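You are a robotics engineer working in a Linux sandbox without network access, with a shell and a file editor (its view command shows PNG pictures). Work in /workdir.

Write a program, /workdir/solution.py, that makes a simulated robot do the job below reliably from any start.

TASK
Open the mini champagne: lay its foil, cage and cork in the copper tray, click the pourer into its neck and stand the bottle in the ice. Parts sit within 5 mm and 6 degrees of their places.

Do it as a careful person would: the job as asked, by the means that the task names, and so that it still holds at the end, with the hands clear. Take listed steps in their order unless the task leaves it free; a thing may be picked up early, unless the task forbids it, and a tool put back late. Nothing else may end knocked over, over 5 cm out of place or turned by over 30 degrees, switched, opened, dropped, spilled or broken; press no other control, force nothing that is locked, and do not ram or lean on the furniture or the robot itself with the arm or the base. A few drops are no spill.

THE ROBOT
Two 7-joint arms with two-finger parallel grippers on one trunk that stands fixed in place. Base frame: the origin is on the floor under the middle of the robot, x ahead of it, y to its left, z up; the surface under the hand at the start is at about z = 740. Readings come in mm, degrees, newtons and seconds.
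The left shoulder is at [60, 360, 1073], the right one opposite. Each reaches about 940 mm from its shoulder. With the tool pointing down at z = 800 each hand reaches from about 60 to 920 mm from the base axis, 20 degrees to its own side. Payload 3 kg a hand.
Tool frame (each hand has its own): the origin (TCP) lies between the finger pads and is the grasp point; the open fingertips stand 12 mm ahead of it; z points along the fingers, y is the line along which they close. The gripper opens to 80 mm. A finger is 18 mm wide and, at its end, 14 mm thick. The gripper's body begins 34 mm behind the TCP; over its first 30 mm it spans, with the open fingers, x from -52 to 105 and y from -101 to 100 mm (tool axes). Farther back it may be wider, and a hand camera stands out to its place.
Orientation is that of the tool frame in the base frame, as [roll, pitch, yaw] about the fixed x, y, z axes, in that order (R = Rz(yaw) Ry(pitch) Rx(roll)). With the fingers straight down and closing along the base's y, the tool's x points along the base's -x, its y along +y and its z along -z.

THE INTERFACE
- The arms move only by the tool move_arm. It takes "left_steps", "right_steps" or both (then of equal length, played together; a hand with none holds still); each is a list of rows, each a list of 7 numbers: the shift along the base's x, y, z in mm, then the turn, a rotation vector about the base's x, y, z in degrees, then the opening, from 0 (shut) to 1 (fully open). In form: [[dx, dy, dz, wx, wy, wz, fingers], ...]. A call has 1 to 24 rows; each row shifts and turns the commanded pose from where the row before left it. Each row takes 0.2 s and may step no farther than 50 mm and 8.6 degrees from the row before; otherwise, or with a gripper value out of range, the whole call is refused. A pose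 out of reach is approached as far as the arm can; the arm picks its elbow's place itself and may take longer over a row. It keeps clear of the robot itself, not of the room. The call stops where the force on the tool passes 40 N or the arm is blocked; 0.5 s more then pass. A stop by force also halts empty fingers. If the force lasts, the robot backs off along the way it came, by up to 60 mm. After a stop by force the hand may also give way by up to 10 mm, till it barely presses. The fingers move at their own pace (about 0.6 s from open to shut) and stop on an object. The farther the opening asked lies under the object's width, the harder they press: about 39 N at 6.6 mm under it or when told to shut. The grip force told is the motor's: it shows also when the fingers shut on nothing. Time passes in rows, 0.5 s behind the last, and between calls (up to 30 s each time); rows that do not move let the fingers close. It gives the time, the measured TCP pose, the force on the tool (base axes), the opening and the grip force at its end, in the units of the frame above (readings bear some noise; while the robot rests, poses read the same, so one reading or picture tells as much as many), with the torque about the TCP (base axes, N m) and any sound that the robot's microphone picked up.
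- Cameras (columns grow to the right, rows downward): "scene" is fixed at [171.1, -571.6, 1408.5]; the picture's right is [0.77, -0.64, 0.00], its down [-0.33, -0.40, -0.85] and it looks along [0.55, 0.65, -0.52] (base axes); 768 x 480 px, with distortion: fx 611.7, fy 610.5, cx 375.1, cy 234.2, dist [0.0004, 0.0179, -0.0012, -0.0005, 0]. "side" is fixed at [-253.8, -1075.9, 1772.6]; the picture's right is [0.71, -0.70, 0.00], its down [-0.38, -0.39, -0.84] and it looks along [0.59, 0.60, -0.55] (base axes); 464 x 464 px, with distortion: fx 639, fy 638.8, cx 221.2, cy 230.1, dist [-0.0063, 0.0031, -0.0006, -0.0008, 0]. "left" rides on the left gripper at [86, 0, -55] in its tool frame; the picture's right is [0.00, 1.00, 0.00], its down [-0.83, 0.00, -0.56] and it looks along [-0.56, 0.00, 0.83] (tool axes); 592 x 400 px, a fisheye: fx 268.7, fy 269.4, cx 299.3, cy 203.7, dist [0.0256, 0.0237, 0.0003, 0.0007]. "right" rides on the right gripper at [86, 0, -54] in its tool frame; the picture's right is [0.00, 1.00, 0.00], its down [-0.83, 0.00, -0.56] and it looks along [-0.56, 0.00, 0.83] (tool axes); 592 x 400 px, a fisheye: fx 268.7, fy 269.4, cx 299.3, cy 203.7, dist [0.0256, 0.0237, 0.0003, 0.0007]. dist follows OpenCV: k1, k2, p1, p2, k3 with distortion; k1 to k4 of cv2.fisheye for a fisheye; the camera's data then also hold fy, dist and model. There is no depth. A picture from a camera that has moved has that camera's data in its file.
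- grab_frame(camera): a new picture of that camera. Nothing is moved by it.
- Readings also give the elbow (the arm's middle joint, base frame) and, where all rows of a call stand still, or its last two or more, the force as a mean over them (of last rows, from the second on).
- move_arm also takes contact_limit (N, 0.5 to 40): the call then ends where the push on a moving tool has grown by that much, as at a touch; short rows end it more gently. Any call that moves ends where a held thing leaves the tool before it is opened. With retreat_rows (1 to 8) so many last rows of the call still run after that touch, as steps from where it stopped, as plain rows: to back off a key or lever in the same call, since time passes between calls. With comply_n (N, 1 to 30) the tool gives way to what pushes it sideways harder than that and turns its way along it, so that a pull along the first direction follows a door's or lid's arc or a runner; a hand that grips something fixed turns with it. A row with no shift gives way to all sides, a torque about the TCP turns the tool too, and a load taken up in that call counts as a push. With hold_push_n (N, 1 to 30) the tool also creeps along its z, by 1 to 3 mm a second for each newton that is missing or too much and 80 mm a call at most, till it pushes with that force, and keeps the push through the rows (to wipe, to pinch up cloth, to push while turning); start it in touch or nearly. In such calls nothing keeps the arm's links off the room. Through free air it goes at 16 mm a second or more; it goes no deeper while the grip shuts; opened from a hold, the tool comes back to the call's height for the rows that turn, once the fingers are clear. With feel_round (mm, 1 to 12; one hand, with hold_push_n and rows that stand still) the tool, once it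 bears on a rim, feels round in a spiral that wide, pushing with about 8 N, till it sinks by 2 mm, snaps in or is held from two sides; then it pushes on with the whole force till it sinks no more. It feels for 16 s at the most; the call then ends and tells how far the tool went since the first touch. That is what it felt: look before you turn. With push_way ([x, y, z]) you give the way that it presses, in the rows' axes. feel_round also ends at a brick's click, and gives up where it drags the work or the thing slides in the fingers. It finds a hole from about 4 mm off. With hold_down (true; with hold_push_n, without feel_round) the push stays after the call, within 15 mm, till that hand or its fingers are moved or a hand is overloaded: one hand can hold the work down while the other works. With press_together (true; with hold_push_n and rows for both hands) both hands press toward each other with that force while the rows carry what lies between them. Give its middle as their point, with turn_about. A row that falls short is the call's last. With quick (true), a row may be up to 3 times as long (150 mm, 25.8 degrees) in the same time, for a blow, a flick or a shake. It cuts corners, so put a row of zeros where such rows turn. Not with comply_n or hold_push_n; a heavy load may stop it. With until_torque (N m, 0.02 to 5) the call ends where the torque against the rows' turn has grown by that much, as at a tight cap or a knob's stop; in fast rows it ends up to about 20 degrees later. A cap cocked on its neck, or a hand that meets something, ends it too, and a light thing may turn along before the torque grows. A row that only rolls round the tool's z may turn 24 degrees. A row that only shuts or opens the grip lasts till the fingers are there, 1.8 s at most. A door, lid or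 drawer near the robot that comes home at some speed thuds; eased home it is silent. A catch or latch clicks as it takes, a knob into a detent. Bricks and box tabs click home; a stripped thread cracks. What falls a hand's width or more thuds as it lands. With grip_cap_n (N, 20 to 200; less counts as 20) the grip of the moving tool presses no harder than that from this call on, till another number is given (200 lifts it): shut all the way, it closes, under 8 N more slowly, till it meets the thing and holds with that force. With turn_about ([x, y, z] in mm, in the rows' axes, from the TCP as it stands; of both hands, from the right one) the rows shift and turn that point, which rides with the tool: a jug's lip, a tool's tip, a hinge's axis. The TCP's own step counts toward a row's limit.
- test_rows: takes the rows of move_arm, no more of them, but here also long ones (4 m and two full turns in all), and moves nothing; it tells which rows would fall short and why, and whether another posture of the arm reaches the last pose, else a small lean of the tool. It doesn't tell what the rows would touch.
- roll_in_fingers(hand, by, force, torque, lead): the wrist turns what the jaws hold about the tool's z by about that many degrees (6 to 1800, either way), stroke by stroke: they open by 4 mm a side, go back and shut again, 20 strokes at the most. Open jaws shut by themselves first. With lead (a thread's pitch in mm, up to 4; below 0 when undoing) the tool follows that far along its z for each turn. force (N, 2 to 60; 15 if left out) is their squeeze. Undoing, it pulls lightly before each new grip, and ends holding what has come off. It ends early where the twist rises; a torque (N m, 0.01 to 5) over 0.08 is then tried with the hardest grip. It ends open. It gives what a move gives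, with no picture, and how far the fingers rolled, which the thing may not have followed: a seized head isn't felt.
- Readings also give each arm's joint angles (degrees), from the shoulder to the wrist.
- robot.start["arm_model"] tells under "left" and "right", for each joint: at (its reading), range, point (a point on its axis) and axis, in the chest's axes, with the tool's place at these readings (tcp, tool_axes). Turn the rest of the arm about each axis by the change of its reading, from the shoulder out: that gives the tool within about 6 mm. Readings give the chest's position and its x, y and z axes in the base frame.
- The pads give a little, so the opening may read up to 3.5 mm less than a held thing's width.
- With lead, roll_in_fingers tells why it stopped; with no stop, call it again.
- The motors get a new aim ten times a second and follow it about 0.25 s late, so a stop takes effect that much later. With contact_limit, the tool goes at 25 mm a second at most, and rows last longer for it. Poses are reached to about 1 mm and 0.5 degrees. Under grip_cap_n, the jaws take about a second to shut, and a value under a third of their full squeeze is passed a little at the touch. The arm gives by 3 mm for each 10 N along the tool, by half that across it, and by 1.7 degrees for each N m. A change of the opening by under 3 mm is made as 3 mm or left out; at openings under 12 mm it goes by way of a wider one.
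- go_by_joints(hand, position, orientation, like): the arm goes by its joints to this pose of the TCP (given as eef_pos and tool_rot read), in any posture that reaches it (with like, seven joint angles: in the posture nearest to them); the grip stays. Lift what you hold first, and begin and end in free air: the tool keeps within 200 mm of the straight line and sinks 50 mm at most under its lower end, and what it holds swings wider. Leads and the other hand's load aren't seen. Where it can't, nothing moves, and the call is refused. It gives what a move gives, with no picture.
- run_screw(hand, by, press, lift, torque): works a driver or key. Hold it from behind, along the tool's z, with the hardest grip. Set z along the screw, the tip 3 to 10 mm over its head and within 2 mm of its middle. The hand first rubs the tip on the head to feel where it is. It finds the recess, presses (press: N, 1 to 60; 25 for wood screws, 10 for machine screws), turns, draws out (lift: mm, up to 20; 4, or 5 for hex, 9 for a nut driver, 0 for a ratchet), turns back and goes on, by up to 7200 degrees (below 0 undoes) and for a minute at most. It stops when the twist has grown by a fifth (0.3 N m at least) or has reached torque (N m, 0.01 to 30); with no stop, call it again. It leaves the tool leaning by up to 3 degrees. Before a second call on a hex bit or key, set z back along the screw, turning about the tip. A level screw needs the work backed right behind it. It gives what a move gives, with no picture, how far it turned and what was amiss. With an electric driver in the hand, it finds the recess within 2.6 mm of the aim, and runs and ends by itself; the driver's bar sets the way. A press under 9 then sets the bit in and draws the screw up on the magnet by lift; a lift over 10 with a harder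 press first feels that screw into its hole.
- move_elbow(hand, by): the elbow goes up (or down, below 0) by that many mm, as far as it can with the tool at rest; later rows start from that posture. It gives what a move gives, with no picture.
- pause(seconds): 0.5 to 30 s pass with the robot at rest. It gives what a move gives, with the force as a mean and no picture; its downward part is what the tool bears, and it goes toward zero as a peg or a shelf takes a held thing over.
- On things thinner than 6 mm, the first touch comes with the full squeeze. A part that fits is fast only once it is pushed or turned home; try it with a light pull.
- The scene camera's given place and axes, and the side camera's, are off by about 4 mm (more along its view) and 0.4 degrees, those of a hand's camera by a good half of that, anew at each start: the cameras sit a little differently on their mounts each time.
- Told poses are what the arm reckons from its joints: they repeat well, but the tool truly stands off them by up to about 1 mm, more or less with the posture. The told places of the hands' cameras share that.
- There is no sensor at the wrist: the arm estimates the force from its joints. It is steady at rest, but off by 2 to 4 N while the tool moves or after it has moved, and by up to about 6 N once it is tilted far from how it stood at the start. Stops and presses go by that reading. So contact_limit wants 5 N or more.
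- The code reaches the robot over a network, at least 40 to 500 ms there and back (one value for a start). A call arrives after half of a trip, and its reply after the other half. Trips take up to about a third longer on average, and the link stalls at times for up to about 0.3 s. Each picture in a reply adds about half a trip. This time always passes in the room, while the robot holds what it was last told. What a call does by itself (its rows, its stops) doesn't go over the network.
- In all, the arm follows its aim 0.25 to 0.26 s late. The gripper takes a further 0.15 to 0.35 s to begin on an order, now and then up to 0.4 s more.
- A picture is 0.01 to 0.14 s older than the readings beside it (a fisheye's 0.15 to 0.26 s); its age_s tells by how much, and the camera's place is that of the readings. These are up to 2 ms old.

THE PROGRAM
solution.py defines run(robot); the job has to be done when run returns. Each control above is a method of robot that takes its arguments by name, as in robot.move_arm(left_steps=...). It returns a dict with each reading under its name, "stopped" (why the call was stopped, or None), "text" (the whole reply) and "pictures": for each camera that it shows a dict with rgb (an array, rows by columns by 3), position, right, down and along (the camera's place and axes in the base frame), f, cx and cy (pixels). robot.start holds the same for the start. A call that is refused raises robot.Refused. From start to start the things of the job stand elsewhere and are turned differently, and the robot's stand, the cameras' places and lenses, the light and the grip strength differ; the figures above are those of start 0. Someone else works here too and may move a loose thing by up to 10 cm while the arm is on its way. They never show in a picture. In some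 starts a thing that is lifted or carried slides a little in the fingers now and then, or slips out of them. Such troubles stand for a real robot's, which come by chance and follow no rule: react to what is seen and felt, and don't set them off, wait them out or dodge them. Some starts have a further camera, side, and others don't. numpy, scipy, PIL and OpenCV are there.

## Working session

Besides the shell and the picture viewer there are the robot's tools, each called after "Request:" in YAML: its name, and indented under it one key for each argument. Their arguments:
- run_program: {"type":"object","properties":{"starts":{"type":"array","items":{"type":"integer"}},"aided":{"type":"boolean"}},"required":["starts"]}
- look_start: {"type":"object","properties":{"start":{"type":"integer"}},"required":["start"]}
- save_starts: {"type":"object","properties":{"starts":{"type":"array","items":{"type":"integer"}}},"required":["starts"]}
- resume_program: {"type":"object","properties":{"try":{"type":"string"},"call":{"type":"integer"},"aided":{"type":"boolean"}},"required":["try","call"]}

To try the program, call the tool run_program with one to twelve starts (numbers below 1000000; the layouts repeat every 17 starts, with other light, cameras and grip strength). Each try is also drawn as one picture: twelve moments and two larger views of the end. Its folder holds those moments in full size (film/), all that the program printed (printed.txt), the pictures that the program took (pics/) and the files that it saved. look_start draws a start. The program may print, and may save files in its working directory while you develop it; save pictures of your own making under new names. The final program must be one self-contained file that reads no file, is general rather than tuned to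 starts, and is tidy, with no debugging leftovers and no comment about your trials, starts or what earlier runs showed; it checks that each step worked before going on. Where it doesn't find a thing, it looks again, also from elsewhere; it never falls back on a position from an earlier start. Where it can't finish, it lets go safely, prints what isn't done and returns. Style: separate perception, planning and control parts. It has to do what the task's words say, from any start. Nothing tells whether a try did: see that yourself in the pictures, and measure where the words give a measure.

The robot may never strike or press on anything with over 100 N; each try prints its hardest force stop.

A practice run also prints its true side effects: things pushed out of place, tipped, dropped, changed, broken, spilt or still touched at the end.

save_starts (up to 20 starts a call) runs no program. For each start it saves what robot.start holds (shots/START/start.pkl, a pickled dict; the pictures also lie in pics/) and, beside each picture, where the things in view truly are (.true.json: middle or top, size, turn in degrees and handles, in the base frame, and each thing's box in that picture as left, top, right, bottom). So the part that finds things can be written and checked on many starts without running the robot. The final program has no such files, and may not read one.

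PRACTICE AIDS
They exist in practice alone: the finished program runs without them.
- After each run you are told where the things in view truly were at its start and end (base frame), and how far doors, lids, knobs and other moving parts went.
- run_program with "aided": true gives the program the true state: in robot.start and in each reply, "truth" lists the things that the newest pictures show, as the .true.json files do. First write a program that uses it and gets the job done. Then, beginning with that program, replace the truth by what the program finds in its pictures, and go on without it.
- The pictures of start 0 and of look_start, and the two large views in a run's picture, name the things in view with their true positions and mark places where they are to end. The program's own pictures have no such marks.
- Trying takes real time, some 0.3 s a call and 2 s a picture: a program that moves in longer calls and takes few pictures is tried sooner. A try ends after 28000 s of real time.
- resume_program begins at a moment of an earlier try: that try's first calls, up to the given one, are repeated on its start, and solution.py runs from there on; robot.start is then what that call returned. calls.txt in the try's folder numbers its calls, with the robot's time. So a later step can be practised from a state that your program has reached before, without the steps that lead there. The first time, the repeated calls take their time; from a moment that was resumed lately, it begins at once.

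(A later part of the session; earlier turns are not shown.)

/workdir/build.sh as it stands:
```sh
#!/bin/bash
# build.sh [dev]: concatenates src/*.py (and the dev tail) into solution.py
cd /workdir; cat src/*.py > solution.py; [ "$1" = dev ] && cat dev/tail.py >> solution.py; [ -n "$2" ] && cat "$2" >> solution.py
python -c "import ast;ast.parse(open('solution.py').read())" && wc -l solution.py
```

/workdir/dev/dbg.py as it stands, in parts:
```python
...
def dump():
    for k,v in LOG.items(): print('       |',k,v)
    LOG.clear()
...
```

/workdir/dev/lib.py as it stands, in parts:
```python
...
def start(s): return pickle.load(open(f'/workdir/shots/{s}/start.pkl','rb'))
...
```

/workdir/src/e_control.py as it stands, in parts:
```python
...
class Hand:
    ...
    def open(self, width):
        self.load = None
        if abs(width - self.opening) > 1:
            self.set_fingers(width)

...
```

View /workdir/view/a.png

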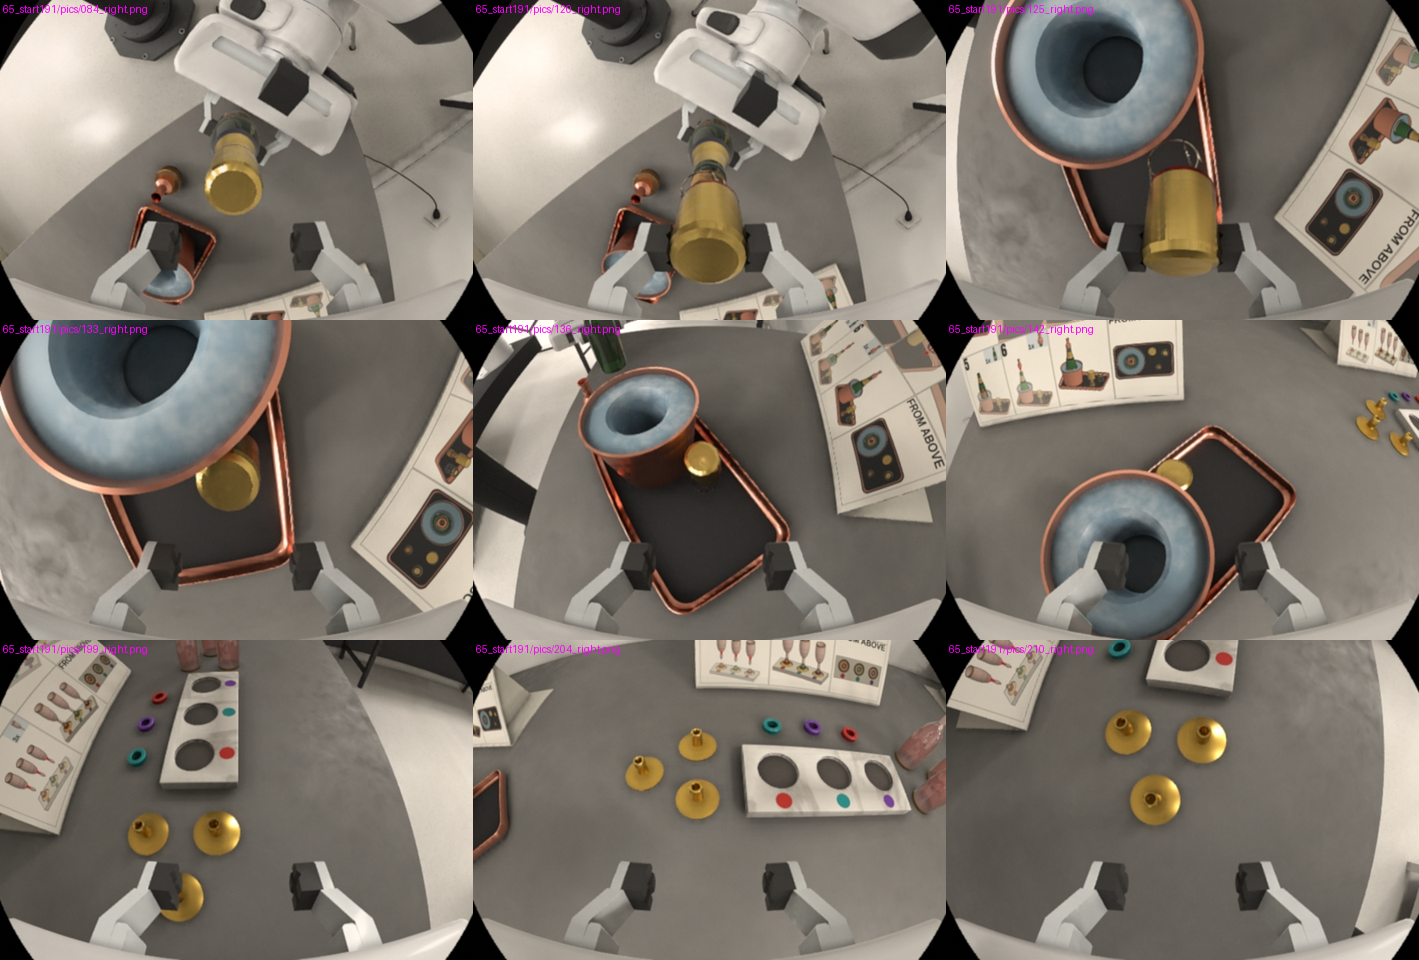

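View /workdir/view/b.png

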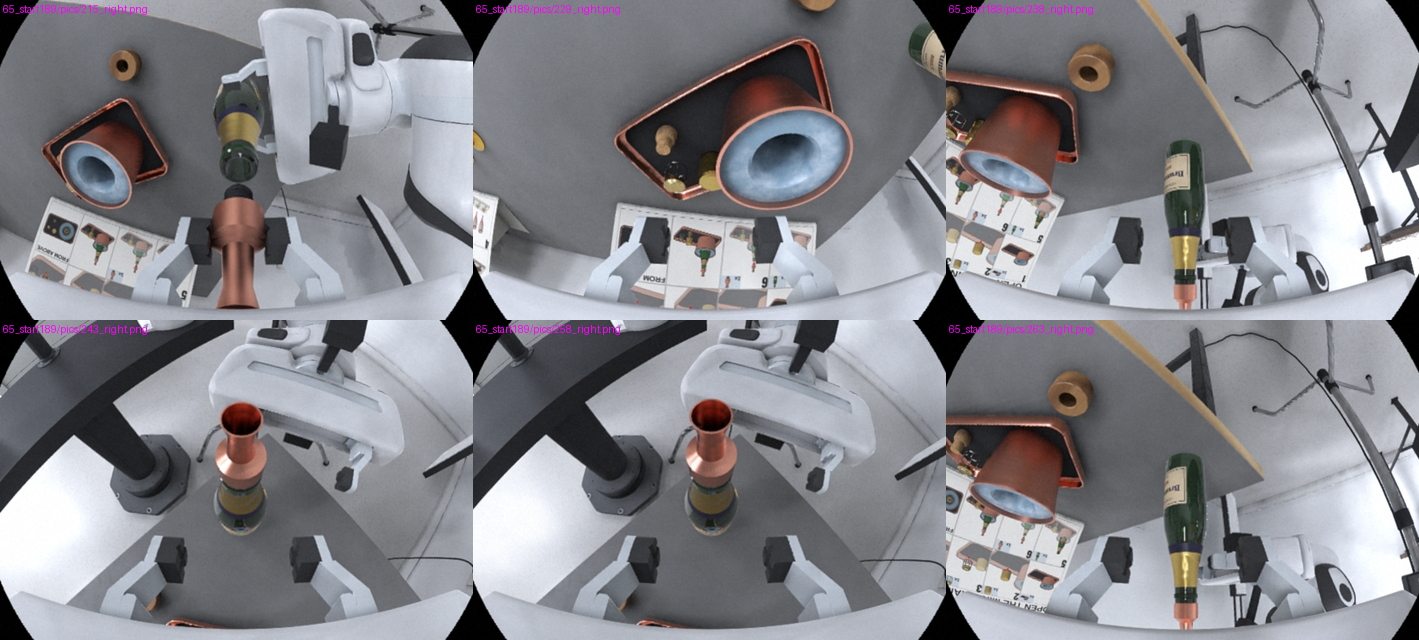

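```bash
cd /workdir; sed -n 330,709p src/c_see.py; ./build.sh dev
```

```text
class TrayAppearance(Appearance):
    """The tray's rim and the bucket's lip: of each, the outer and the inner side's section (outward, up)."""
    pivot = np.array([TRAY.bucket_x, 0, 0])
    rim = [(-2.4, 2), (0.2, 17.5), (0.1, 20.3)], [(-3, 19.5), (-7.8, 4.5)]
    lip = [(62.8, 96.4)], [(59.4, 96)]

    def __init__(self):
        corners = np.repeat(np.array([(1, 1), (-1, 1), (-1, -1), (1, -1)]) * (TRAY.half - TRAY.corner), 4, axis=0)
        angles = (np.arange(4)[:, None] * 90 + np.arange(0, 91, 30)).ravel()
        track = [(*corner, 0, angle) for corner, angle in zip(corners, angles)]
        for a, b, angle in zip(corners[3::4], np.roll(corners, -4, 0)[::4], angles[3::4]):
            track += [(*point, 0, angle) for point in np.linspace(a, b, int(np.linalg.norm(b - a) / 7))[1:-1]]
        self.normals = towards(np.array(track)[:, 3])
        self.track = np.array(track)[:, :3] + TRAY.corner * self.normals
        marks = {('ice', 1): self.pivot + 46 * RING[::4] + 88 * UP, ('ice', 0): self.pivot + 74 * RING[::6] + 96 * UP,
                 ('dark', 1): lattice((30, 70, 110), (-52, 0, 52), (TRAY.floor,)),
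                 ('copper', 1): (self.track - 2 * self.normals + 12 * UP)[::4],
                 ('dark', 0): (self.track + 20 * self.normals)[1::8],
                 ('copper', 0): (self.track + 12 * self.normals + 9 * UP)[::8]}
        self.marks = [(point, PAINTS.index(paint), wanted)
                      for (paint, wanted), points in marks.items() for point in points]

    probes = EdgedAppearance.probes

    def outline(self, pose, eye):
        eye, edges = pose.local(eye), []
        bucket = drum(59, 0, TRAY.bucket_top, x=TRAY.bucket_x)
        for track, normals, widening, sections in ((self.track, self.normals, np.sign(self.normals.round(3)), self.rim),
                                                   (self.pivot, RING, RING, self.lip)):
            for section, sign in zip(map(np.array, sections), (1, -1)):
                points = track + section[:, :1, None] * widening + section[:, 1:, None] * UP
                lean = sign * np.sum((points - eye) * normals, -1) / (eye[2] - points[..., 2])
                points = points[lean.argmax(0), np.arange(len(normals))]
                hidden = bucket.entry(eye, unit(points - eye)) < np.linalg.norm(points - eye, axis=1)
                keep = ~hidden if sections is self.rim else lean[0] > -0.2
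                copper = np.full(keep.sum(), PAINTS.index('copper'))
                edges.append((points[keep], np.cross(UP, normals)[keep], sign * normals[keep], copper))
        return tuple(map(np.concatenate, zip(*edges)))

    def guesses(self, views):
        ice = sum(view.read(AREA[:, None] + 46 * RING[::4] + 88 * UP, PAINTS.index('ice'))[0].sum(1) for view in views)
        return (Pose(AREA[np.argsort(-ice)[:30], None], about(UP, HEADINGS)) @ Pose(-self.pivot)).flat()


def leaflet_appearance():
    """The leaflet's light, printed face against the table; the origin is under its lower edge."""
    half, slope = LEAFLET.half_width, LEAFLET.slope
    edges = edge((-half, 0, 3), (half, 0, 3), -slope, 'light', 7)
    for side in (-half, half):
        edges += edge((side, 0, 3), side * EX + 3 * UP + 150 * slope, np.sign(side) * EX, 'light', 7)
    face = [(x * EX + up * slope, PAINTS.index('busy'), 1)
            for x, up in lattice(np.linspace(-170, 170, 6), (50, 130, 210))]
    return EdgedAppearance(edges, (0, 0, 0), 11, face)


@cache
def appearance_of(shape):
    return TrayAppearance() if shape is TRAY else leaflet_appearance() if shape is LEAFLET else RoundAppearance(shape)


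def plain_surface(view, seeds):
    """For each point of AREA: 1 if the view shows the plain surface that the seeds lie on, -1 if not, 0 if hidden."""
    level = np.log(blurred(view.image, 1.2) + 0.02)
    plain = (np.hypot(*np.gradient(level.mean(2))) < 0.02) & (np.ptp(level, axis=2) < 0.16)
    _, patches = cv2.connectedComponents(cv2.erode(plain.astype(np.uint8), np.ones((3, 3))), connectivity=4)
    points = np.vstack([seeds, AREA])
    pixels = view.project(points)
    shown, (u, v) = view.shows(points, pixels), view.index(pixels)
    patch, level = patches[v, u] * shown, level[v, u].mean(-1)
    sown = np.flatnonzero(patch[:len(seeds)])
    if len(sown) < 8:
        return np.zeros(len(AREA))
    unusual = np.abs(level - np.median(level[sown]))
    same = np.isin(patch, patch[sown][unusual[sown] < 0.15]) & (unusual < 0.45)
    return np.where(same, 1, -1 * shown)[len(seeds):]


def label_evidence(pose, view):
    """For each degree round the bottle: above zero where the view shows the label, below where it shows glass."""
    normals = towards(np.arange(360.0))
    points = pose.place((BOTTLE.radius * normals[:, None] + np.outer(LABEL_HEIGHTS, UP)).reshape(-1, 3))
    label, shown = (a.reshape(360, -1) for a in view.read(points, PAINTS.index('label')))
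    eye = pose.local(view.eye)
    facing = normals @ unit(eye * (1, 1, 0)) - BOTTLE.radius / np.hypot(*eye[:2])
    face_on = 0.05 * ramp(facing, 0.25, 0.6) + ramp(facing, 0.6, 0.9) ** 2
    side_on = ramp(angle_between(unit(eye - UP * np.mean(LABEL_HEIGHTS)), UP), 22, 45)
    return face_on * side_on * ramp(np.linalg.norm(eye), 120, 300) * np.mean(2 * label - shown, 1)


def wire_match(view, poses, points, along):
    """For each pose: how many of the points lie on a thin grey line that runs `along`."""
    places = poses.place(points)
    pixels = view.project(places)
    across = unit(view.project(poses.place(points + 0.5 * along)) - pixels)[..., ::-1] * (1, -1)
    red, _, blue = cv2.split(np.log(blurred(view.image, 0.7) + 0.05))
    cues = np.dstack([blue, -0.5 * blue, blue - red])       # lighter, darker or greyer than what is behind it
    on, left, right = (sampled(cues, pixels + side * across) for side in (0, -2.5, 2.5))
    ridge = np.maximum(on - np.maximum(left, right), 0).max(-1)
    return np.sum(np.tanh(ridge / 0.14) * view.shows(places, pixels), 1)


def ring_match(view, poses, radius, height):
    return wire_match(view, poses, radius * RING + height * UP, np.cross(UP, RING))


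def best_twist(view, pose):
    """The turn about its axis at which a cage's legs match the view, and how many times better than near zero."""
    legs = CAGE_FOOT[0] * towards(CAGE_LEGS)[:, None] + np.outer(np.linspace(3, 29, 20), UP)
    twists = np.arange(-40.0, 40.1)
    matches = gaussian_filter1d(wire_match(view, pose @ Pose(axes=about(UP, twists)), legs.reshape(-1, 3), UP), 1)
    best = np.argmax(matches - 0.2 * np.abs(twists))
    return twists[best], matches[best] / (matches[np.abs(twists) <= 3].max() + 1e-6)


def held_cage_twist(pose, view):
    """By how much a cage in the fingers is turned from this pose. Its two rings tell where its legs are."""
    if angle_between(unit(view.eye - CAGE.middle(pose)), pose.z) < 22:     # the cap hides the legs
        return 0.0
    ways = np.stack([unit(np.cross(pose.z, view.eye - pose.at)), pose.z])
    poses = pose.shifted(lattice(np.arange(-2, 2.1, 0.25), np.arange(-12, 5, 0.4)) @ ways)
    pose = poses[ring_match(view, poses, *CAGE_CROWN).argmax()]
    view, crown = view.behind([CAGE_CAP.moved(pose)]), Pose(CAGE_CROWN[1] * UP)
    poses = pose @ crown @ Pose(axes=turn(lattice(*[np.arange(-12, 12.1, 0.75)] * 2, [0]))) @ crown.inverse()
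    return best_twist(view, poses[ring_match(view, poses, *CAGE_FOOT).argmax()])[0]


def standing_cage_twist(pose, view):
    """By how much a cage that has been let go is turned. Its wires are dim there, so only a plain case counts."""
    poses = pose.shifted(lattice(*[np.arange(-2.5, 2.6, 0.25)] * 2, [0]))
    below = view.behind([CAGE_CAP.moved(pose)])
    pose = poses[np.argmax(ring_match(view, poses, *CAGE_CROWN) + ring_match(below, poses, *CAGE_FOOT))]
    twist, gain = best_twist(below, pose)
    return twist if gain > 1.5 else 0.0


def standing_foil_is_reversed(pose, view):
    """Whether the view tells that the other end is up: the foil's inside has a dark speck, its top has none."""
    top = FOIL.middle(pose) + UP * FOIL.length / 2
    patch = top + lattice(*[np.linspace(-16, 16, 65)] * 2, [0]).reshape(65, 65, 3)
    pixels, face, slant = view.project(patch), level_distance(patch, top) < 11, angle_between(unit(view.eye - top), UP)
    level = blurred(np.log(sampled(view.image, pixels).mean(-1) + 0.02), 1)
    disc = cv2.getStructuringElement(cv2.MORPH_ELLIPSE, (11, 11))
    speck = cv2.morphologyEx(level, cv2.MORPH_BLACKHAT, disc)[face].max()
    wrong = slant < 28 and speck > 0.6 if pose.z[2] > 0 else slant < 12 and speck < 0.35
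    return wrong and view.shows(patch, pixels)[face].all()


def lying_foil_is_reversed(pose, view):
    """Whether the red band of the foil's open end shows at the other end."""
    facing = RING[angle_between(RING, unit(pose.local(view.eye) * (1, 1, 0))) < 50]
    heights = np.add.outer((0, FOIL.length), np.arange(-3.5, 4, 0.5)).reshape(-1, 1, 1)
    red, green, _ = cv2.split(sampled(view.image, view.project(pose.place(FOIL.radius * facing + heights * UP))) + 0.05)
    foot, top = np.median(red / green, axis=1).reshape(2, -1).max(1)
    return top > 1.1 * foot


def cork_is_bare(pose, view):
    """Whether the top of the seated cork shows, and not the cap of the cage."""
    face = pose.place(np.concatenate([radius * RING[::4] for radius in (3, 6, 8)]) + CORK.length * UP)
    cork, gold = (view.read(face, PAINTS.index(paint))[0] for paint in ('cork', 'gold'))
    return np.mean(cork - gold) > 0.1


def resting_poses(shape, middles, ground):
    """The ways in which a loose part may rest with its middle over these points: a stack for each way."""
    lying = about(UP, HEADINGS[::2]) @ about(EY, 90)
    ways = np.eye(3)[None], HEAD_DOWN[None], lying
    return [shape.resting(middles[:, None], axes, ground[:, None]).flat() for axes in ways]


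class Scene:
    """What is known of the things and of the table."""
    FOUND = 0.45    # the least match at which a thing counts as seen

    def __init__(self):
        self.poses = {}     # of the things that stand by themselves
        self.bases = {FOIL: BOTTLE, CAGE: BOTTLE, CORK: BOTTLE, POURER: STAND}
        self.sightings = {}
        self.label = np.zeros(360)
        self.bare = np.zeros(len(AREA))

    def whole(self, thing):
        return self.bases.get(thing, thing)

    def pose(self, thing):
        base = self.whole(thing)
        return self.poses[base] @ Pose(UP * SEATS.get((thing, base), 0))

    def shape(self, thing):
        return dressed(thing, tuple(part for part, base in self.bases.items() if base is thing))

    def frames(self):
        """The frames in which goals are given. That of the bottle does not turn with its label."""
        return {thing: pose @ Pose(axes=about(UP, -pose.yaw * (thing is BOTTLE))) for thing, pose in self.poses.items()}

    def solids(self, *without):
        things = [thing for thing in (*self.poses, *self.bases)
                  if self.whole(thing) in self.poses and not {thing, self.whole(thing)} & {*without}]
        return [solid.moved(self.pose(thing)) for thing in things for solid in thing.solids]

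    def put(self, thing, pose):
        """Notes that a thing has come to stand somewhere else."""
        self.take(thing)
        self.poses[thing] = pose

    def take(self, thing):
        self.label *= 0.1 if thing is BOTTLE else 1
        self.sightings.pop(self.whole(thing), None)
        self.bases.pop(thing, None)
        self.poses.pop(thing, None)

    def seat(self, part, base):
        self.take(part)
        self.bases[part] = base

    def settled(self, shape, pose):
        """The pose at which a thing comes to rest that is let go at this one."""
        if shape in (TRAY, LEAFLET, STAND):
            return Pose((*pose.at[:2], TABLE), about(UP, pose.yaw))
        tilt, tilts = angle_between(pose.z, UP), np.array((0, 180, *shape.tilts))
        rest = tilts[np.argmin(np.abs(tilts - tilt) + 15 * (tilts % 180 == 0))]
        centre = shape.middle(pose) if rest % 180 else pose.at + pose.z * shape.length * (rest > 0)
        axes = about(unit(np.cross(UP, pose.z)), rest - tilt) @ pose.axes
        return shape.resting(centre, axes, self.ground(centre[None])[0])

    def misplacement(self, thing):
        """How far a thing is from its place. Each view measures it against the tray, so that its errors cancel."""
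        pose, ends = self.pose(thing), np.outer((0, thing.length), UP)
        in_tray = self.poses[TRAY].inverse() @ pose
        seen, weights = [in_tray], [1e-9]
        for view in self.sightings.get(thing, []):
            if self.in_sight(thing, view):
                tray, part = (self.refine(t, self.poses[t], self.past_others(t, [view]))[0] for t in (TRAY, thing))
                seen.append(tray.inverse() @ part)
                weights.append(np.linalg.norm(view.eye - pose.at) ** -2)
        offsets = np.average(join(seen).place(ends), 0, weights) - IN_TRAY[thing].place(ends)
        twist = abs(in_tray.yaw) if thing is CAGE else 0
        return max(np.linalg.norm(offsets * (1, 1, 0.3), axis=1).max(), MM_PER_DEGREE * twist)

    def label_is_clear(self):
        """Whether an edge of the label has been seen squarely, so that the bottle's turn is well known."""
        beside = np.arange(4, 14)
        return max(min(self.label[edge - side * beside].mean(), -self.label[edge + side * beside].mean())
                   for edge, side in zip(LABEL_EDGES, (-1, 1))) > 0.2

    def ground(self, points):
        """The height of what a part would rest on at these points."""
        local = self.poses[TRAY].local(points)
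        in_tray = np.all(np.abs(local[:, :2]) < TRAY.half, axis=1)
        off = level_distance(local, (TRAY.bucket_x, 0, 0))
        zones = [off < TRAY.well_radius - 8, off < TRAY.bucket_radius - 8, in_tray]
        return TABLE + np.select(zones, [TRAY.well_floor, TRAY.ice, TRAY.floor])

    def table(self):
        """Where in AREA the table is known to be, as a grid."""
        table = binary_closing(self.bare.reshape(len(AREA_X), -1) > 0)
        shadowed = TRAY.solids[1].moved(self.poses[TRAY]).distance(AREA) < 60
        return table | (binary_fill_holes(table) & shadowed.reshape(table.shape))

    def room(self, without):
        """For each point of AREA: how far it is from the table's edge and from anything else on the table."""
        room = distance_transform_edt(self.table()).ravel() * CELL
        for solid in self.solids(without):
            room = np.minimum(room, solid.distance(AREA + 10 * UP))
        return room

    def clutter_distance(self):
        """For each point of AREA: how far it is from whatever stands behind the bare part of the table."""
        table = self.table()
        return distance_transform_edt(table | ~np.maximum.accumulate(table, axis=0)).ravel() * CELL

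    def map_table(self, view):
        tray = appearance_of(TRAY)
        seeds = self.poses[TRAY].place(tray.track + 30 * tray.normals)
        self.bare += plain_surface(view.behind(self.solids()), seeds)
        for thing, pose in self.poses.items():
            footprint = np.min([solid.distance(pose.local(AREA)) for solid in thing.solids], axis=0)
            self.bare[footprint < 18] = 1

    def share_shown(self, thing, view, step=np.zeros(3)):
        """How much of a thing the view shows, or would show after the camera has made this step."""
        return appearance_of(self.shape(thing)).share_shown(self.poses[thing].shifted(-step), view)

    def past_others(self, thing, views):
        return [view.behind(self.solids(thing)) for view in views]

    def in_sight(self, thing, view):
        return self.share_shown(thing, *self.past_others(thing, [view])) > 0.5

    def refine(self, thing, pose, views):
        if thing in (TRAY, LEAFLET):
            spread = (4, 4, 0.7, 0.1, 0.1, 2)
        elif thing in (BOTTLE, STAND):
            spread = (4, 4, 0.7, 0.4, 0.4, 0.001)
        else:
            spread = (4, 4, 0.7, 0.5, 0.5, 0.001) if abs(pose.z[2]) > 0.7 else (4, 4, 0.7, 0.001, 8, 8)
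        frame = np.eye(3) if abs(pose.z[2]) > 0.7 else about(UP, bearing(pose.z))
        return appearance_of(self.shape(thing)).fit(pose, views, spread, frame)

    def search_near(self, thing, views):
        """The pose close to its known one at which a thing best matches the views, and that match."""
        known = self.settled(thing, self.poses[thing])
        swing = 4 if thing in (TRAY, LEAFLET) else 20 if abs(known.z[2]) < 0.7 else 0
        around = known.shifted(lattice(*[(0, -5, 5, -10, 10)] * 2, [0]))
        return appearance_of(self.shape(thing)).search(around, views, 5, swing)

    def confirm(self, thing, view):
        """Measures a thing at about its known place. False if it is not there."""
        known, clear = self.settled(thing, self.poses[thing]), self.past_others(thing, [view])
        pose, match = self.search_near(thing, clear)
        if match < self.FOUND:
            return False
        pose, _ = self.refine(thing, pose, clear)
        earlier = self.sightings.get(thing, [])[-2:] if pose.near(known, 5, 12) else []
        if earlier:
            pose, _ = self.refine(thing, known, self.past_others(thing, earlier) + clear)
        self.note(thing, pose, earlier + [view])
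        return True

    def note(self, thing, pose, views):
        known = self.poses.get(thing)
        moved = known is None or not pose.near(known, 12, 6)
        if thing is TRAY and known is not None and moved:
            for other in [t for t in IN_TRAY if t in self.poses and self.ground(self.poses[t].at[None])[0] > TABLE]:
                self.put(other, pose @ known.inverse() @ self.poses[other])
        if thing is BOTTLE:
            fresh = self.past_others(thing, views if moved else views[-1:])
            self.label = self.label * (0.02 if moved else 1) + sum(label_evidence(pose, view) for view in fresh)
            stripe = ramp(np.abs(wrap(np.arange(360) - np.mean(LABEL_EDGES))) - np.ptp(LABEL_EDGES) / 2, 2, -2)
            score = np.array([self.label @ np.roll(stripe, shift) + 1e-6 * (shift == 0) for shift in range(360)])
            best = towards(np.arange(360.0)[score > score.max() - 0.002 * np.ptp(score)])
            shift = int(np.rint(bearing(best.sum(0))))
            pose, self.label = pose @ Pose(axes=about(UP, shift)), np.roll(self.label, -shift)
        else:
            pose = self.settled(thing, pose)
        is_reversed = standing_foil_is_reversed if abs(pose.z[2]) > 0.7 else lying_foil_is_reversed
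        if thing is FOIL and is_reversed(pose, *self.past_others(thing, views[-1:])):
            pose = pose @ Pose(UP * FOIL.length, HEAD_DOWN)
        self.poses[thing], self.sightings[thing] = pose, views

    def guesses(self, thing, views):
        """Poses from which to search for a thing: a stack for each way that it may rest, with the turn to try."""
        if thing is TRAY:
            return [(appearance_of(TRAY).guesses(views), 10)]
        if thing is LEAFLET:
            around = AREA[::2][np.abs(level_distance(AREA[::2], self.poses[TRAY].at) - 205) < 125]
            around = around[np.rint(around[:, 0] / CELL) % 2 == 0]
            facing = bearing(around - self.poses[TRAY].at)[:, None] - 90 + np.arange(-60, 61, 8)
            return [(Pose(around[:, None], about(UP, facing)).flat(), 8)]
        if thing not in SMALL:
            return [(Pose(AREA), 0)]
        on_table = distance_transform_edt(~binary_fill_holes(self.table())).ravel() * CELL < 60
        middles = (AREA[on_table, None] + lattice(*[(0, CELL / 2)] * 2, [0])).reshape(-1, 3)
        ground = self.ground(middles)
        probes = middles[:, None] + (ground[:, None] - TABLE + np.array([14, 30]))[..., None] * UP
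        likely = np.argsort(-sum(view.read(probes, PAINTS.index(thing.paints[-1]))[0].max(1) for view in views))[:600]
        return list(zip(resting_poses(thing, middles[likely], ground[likely]), (0, 0, 20)))

    def find(self, thing, views):
        """Looks for a thing anywhere in the views. False if it is not seen; a small one must show in two of them."""
        appearance = appearance_of(self.shape(thing))
        lookalikes = self.solids(thing) if thing is POURER else self.solids(thing, TRAY)
        clear = self.past_others(thing, [view.behind(lookalikes, blank=True) for view in views])
        rough = [(*appearance.search(guesses, clear, 22 if thing is LEAFLET else CELL, swing), 0.0)
                 for guesses, swing in self.guesses(thing, clear)]
        if thing in SMALL and thing in self.poses:
            rough.append((*self.search_near(thing, clear), 0.25))
        found = []
        for pose, _, credit in [way for way in rough if way[1] > self.FOUND]:
            pose, support = self.refine(thing, pose, clear)
            match = appearance.match(pose[None], clear)[0]
            witnesses = sum(appearance.match(pose[None], [view])[0] > self.FOUND for view in clear)
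            if support > 0.4 and (thing not in SMALL or (witnesses > 1 and support > 0.5 and match > 0.6)):
                found.append((support + match + credit, pose))
        if found:
            self.note(thing, max(found, key=lambda way: way[0])[1], views)
        return bool(found)

2559 solution.py
```

Request:
run_program:
  starts: [189]
  aided: true

```text
start 189: the program ran to its end; ended at 456 s after 227 calls; force stops 0; side effects: none; picture: runs/066_start189/film.png
truly, at the start (base frame, mm): chiller tray middle [766.0, -83.0, 788.0], turned -51.0 degrees; mini champagne bottle middle [604.0, 144.0, 835.0], turned 37.0 degrees; gold foil middle [604.0, 144.0, 932.0], turned 37.0 degrees; copper pourer middle [585.0, -40.0, 777.0], turned -90.0 degrees
truly, at the end (base frame, mm): chiller tray middle [735.0, -171.0, 788.0], turned -50.0 degrees; mini champagne bottle middle [699.0, -130.0, 851.0], turned -47.0 degrees; gold foil middle [787.0, -179.0, 765.0], turned 17.0 degrees; wire cage middle [815.0, -229.0, 761.0], turned -50.0 degrees; small cork middle [751.0, -243.0, 761.0], turned 166.0 degrees; copper pourer middle [699.0, -130.0, 962.0], turned -171.0 degrees
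The job is done.
calls 226 pictures 33 cpu 59s time 456s
rss 380
SCORE foil 0.5/z765/t0 cage 1.3/z761/t0 cork 1.1/z761/t180 bottle 1.3/z851/t0 yaws 0 3 pourer z962
```

```bash
cd /workdir; sed -n 1,60p runs/065_start189/calls.txt | awk '{printf "%s:%s:%s ", $1,$2,substr($4,1,4)}'; echo; sed -n 185,227p runs/065_start189/calls.txt | awk '{printf "%s:%s:%s ", $1,$2,substr($4,1,4)}'; cat > solution.py <<'E'
import pickle
def run(robot):
    s = {k: v for k, v in robot.start.items() if k != 'pictures'}
    pickle.dump(s, open('state.pkl', 'wb'))
    r = robot.pause(seconds=0.5)
    pickle.dump({k: v for k, v in r.items() if k != 'pictures'}, open('reading.pkl', 'wb'))
    print(r['text'])
E
```

```text
1:1.1:paus 2:1.3:grab 3:2.9:paus 4:3.1:grab 5:4.7:paus 6:4.9:grab 7:6.2:paus 8:6.4:grab 9:9.2:move 10:10.4:paus 11:10.6:grab 12:25.2:move 13:36.2:go_b 14:39.7:go_b 15:43.2:go_b 16:46.0:go_b 17:48.4:go_b 18:49.7:move 19:50.9:paus 20:51.1:grab 21:52.6:move 22:55.7:move 23:57.2:move 24:58.5:move 25:59.7:paus 26:59.9:grab 27:61.5:move 28:65.2:move 29:67.0:move 30:67.9:move 31:70.8:move 32:72.2:move 33:73.2:move 34:78.7:move 35:80.8:move 36:82.1:move 37:83.9:move 38:84.8:move 39:85.9:move 40:86.8:move 41:95.6:move 42:99.7:move 43:100.9:paus 44:101.1:grab 45:102.3:move 46:105.2:move 47:107.1:move 48:108.0:move 49:109.1:move 50:110.2:move 51:111.3:move 52:112.5:move 53:113.8:move 54:115.1:move 55:116.4:move 56:117.3:move 57:118.6:move 58:122.1:move 59:125.9:move 60:127.1:paus 
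185:399.6:move 186:402.3:move 187:403.6:move 188:404.9:move 189:406.2:move 190:407.5:move 191:409.2:move 192:412.6:move 193:413.8:paus 194:414.0:grab 195:416.3:move 196:419.6:move 197:421.4:move 198:423.1:move 199:425.4:go_b 200:426.7:move 201:427.9:paus 202:428.1:grab 203:431.4:move 204:437.1:move 205:439.5:move 206:440.7:paus 207:440.9:grab 208:442.4:move 209:445.9:move 210:447.9:move 211:448.8:move 212:451.7:move 213:453.9:move 214:454.8:move 215:455.7:move 216:461.2:move 217:463.1:move 218:465.4:move 219:467.4:move 220:468.6:paus 221:468.8:grab 222:475.3:move 223:477.2:move 224:478.4:paus 225:478.6:grab 226:507.7:move 227:509.3:move 
```

Request:
resume_program:
  try: "065_start189"
  call: 225
  aided: true

```text
start 189: the program ran to its end; ended at 480 s after 1 calls; force stops 0; side effects: none; picture: runs/067_start189/film.png
truly, at the start (base frame, mm): chiller tray middle [766.0, -83.0, 788.0], turned -51.0 degrees; mini champagne bottle middle [604.0, 144.0, 835.0], turned 37.0 degrees; gold foil middle [604.0, 144.0, 932.0], turned 37.0 degrees; copper pourer middle [585.0, -40.0, 777.0], turned -90.0 degrees
truly, at the end (base frame, mm): chiller tray middle [766.0, -83.0, 788.0], turned -51.0 degrees; mini champagne bottle middle [585.0, 142.0, 835.0], turned 29.0 degrees; gold foil middle [818.0, -91.0, 765.0], turned 3.0 degrees; wire cage middle [845.0, -140.0, 761.0], turned -51.0 degrees; small cork middle [779.0, -155.0, 761.0], turned 114.0 degrees; copper pourer middle [585.0, 142.0, 946.0], turned -96.0 degrees
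time: 479.9
left_eef_pos: [598.9, 196.8, 880.7]
left_tool_rot: [-53.3, -90.0, 173.0]
left_force: [1.5, 0.9, 1.7]
left_mean force: [1.49, 0.96, 1.72]
left_moment: [0.2, 0.27, 0.29]
left_width: 80.1
left_grip_force: 0.0
left_joint angles: [30.6, 33.2, -30.4, 135.5, 127.1, 94.3, 21.6]
left_elbow: [281.1, 278.0, 1298.1]
right_eef_pos: [485.7, 22.2, 911.2]
right_tool_rot: [179.9, 25.0, -129.9]
right_force: [0.5, 0.8, 0.0]
right_mean force: [0.49, 0.75, 0.03]
right_moment: [0.18, -0.01, 0.2]
right_width: 53.8
right_grip_force: 0.1
right_joint angles: [44.9, 13.2, 0.2, 137.6, 26.3, 4.9, -30.8]
right_elbow: [168.1, -252.0, 1362.1]
chest position: [0.1, -0.0, 1073.3]
chest axes: [[1.0, 0.0, 0.0], [0.0, 1.0, 0.0], [0.0, 0.0, 1.0]]
```

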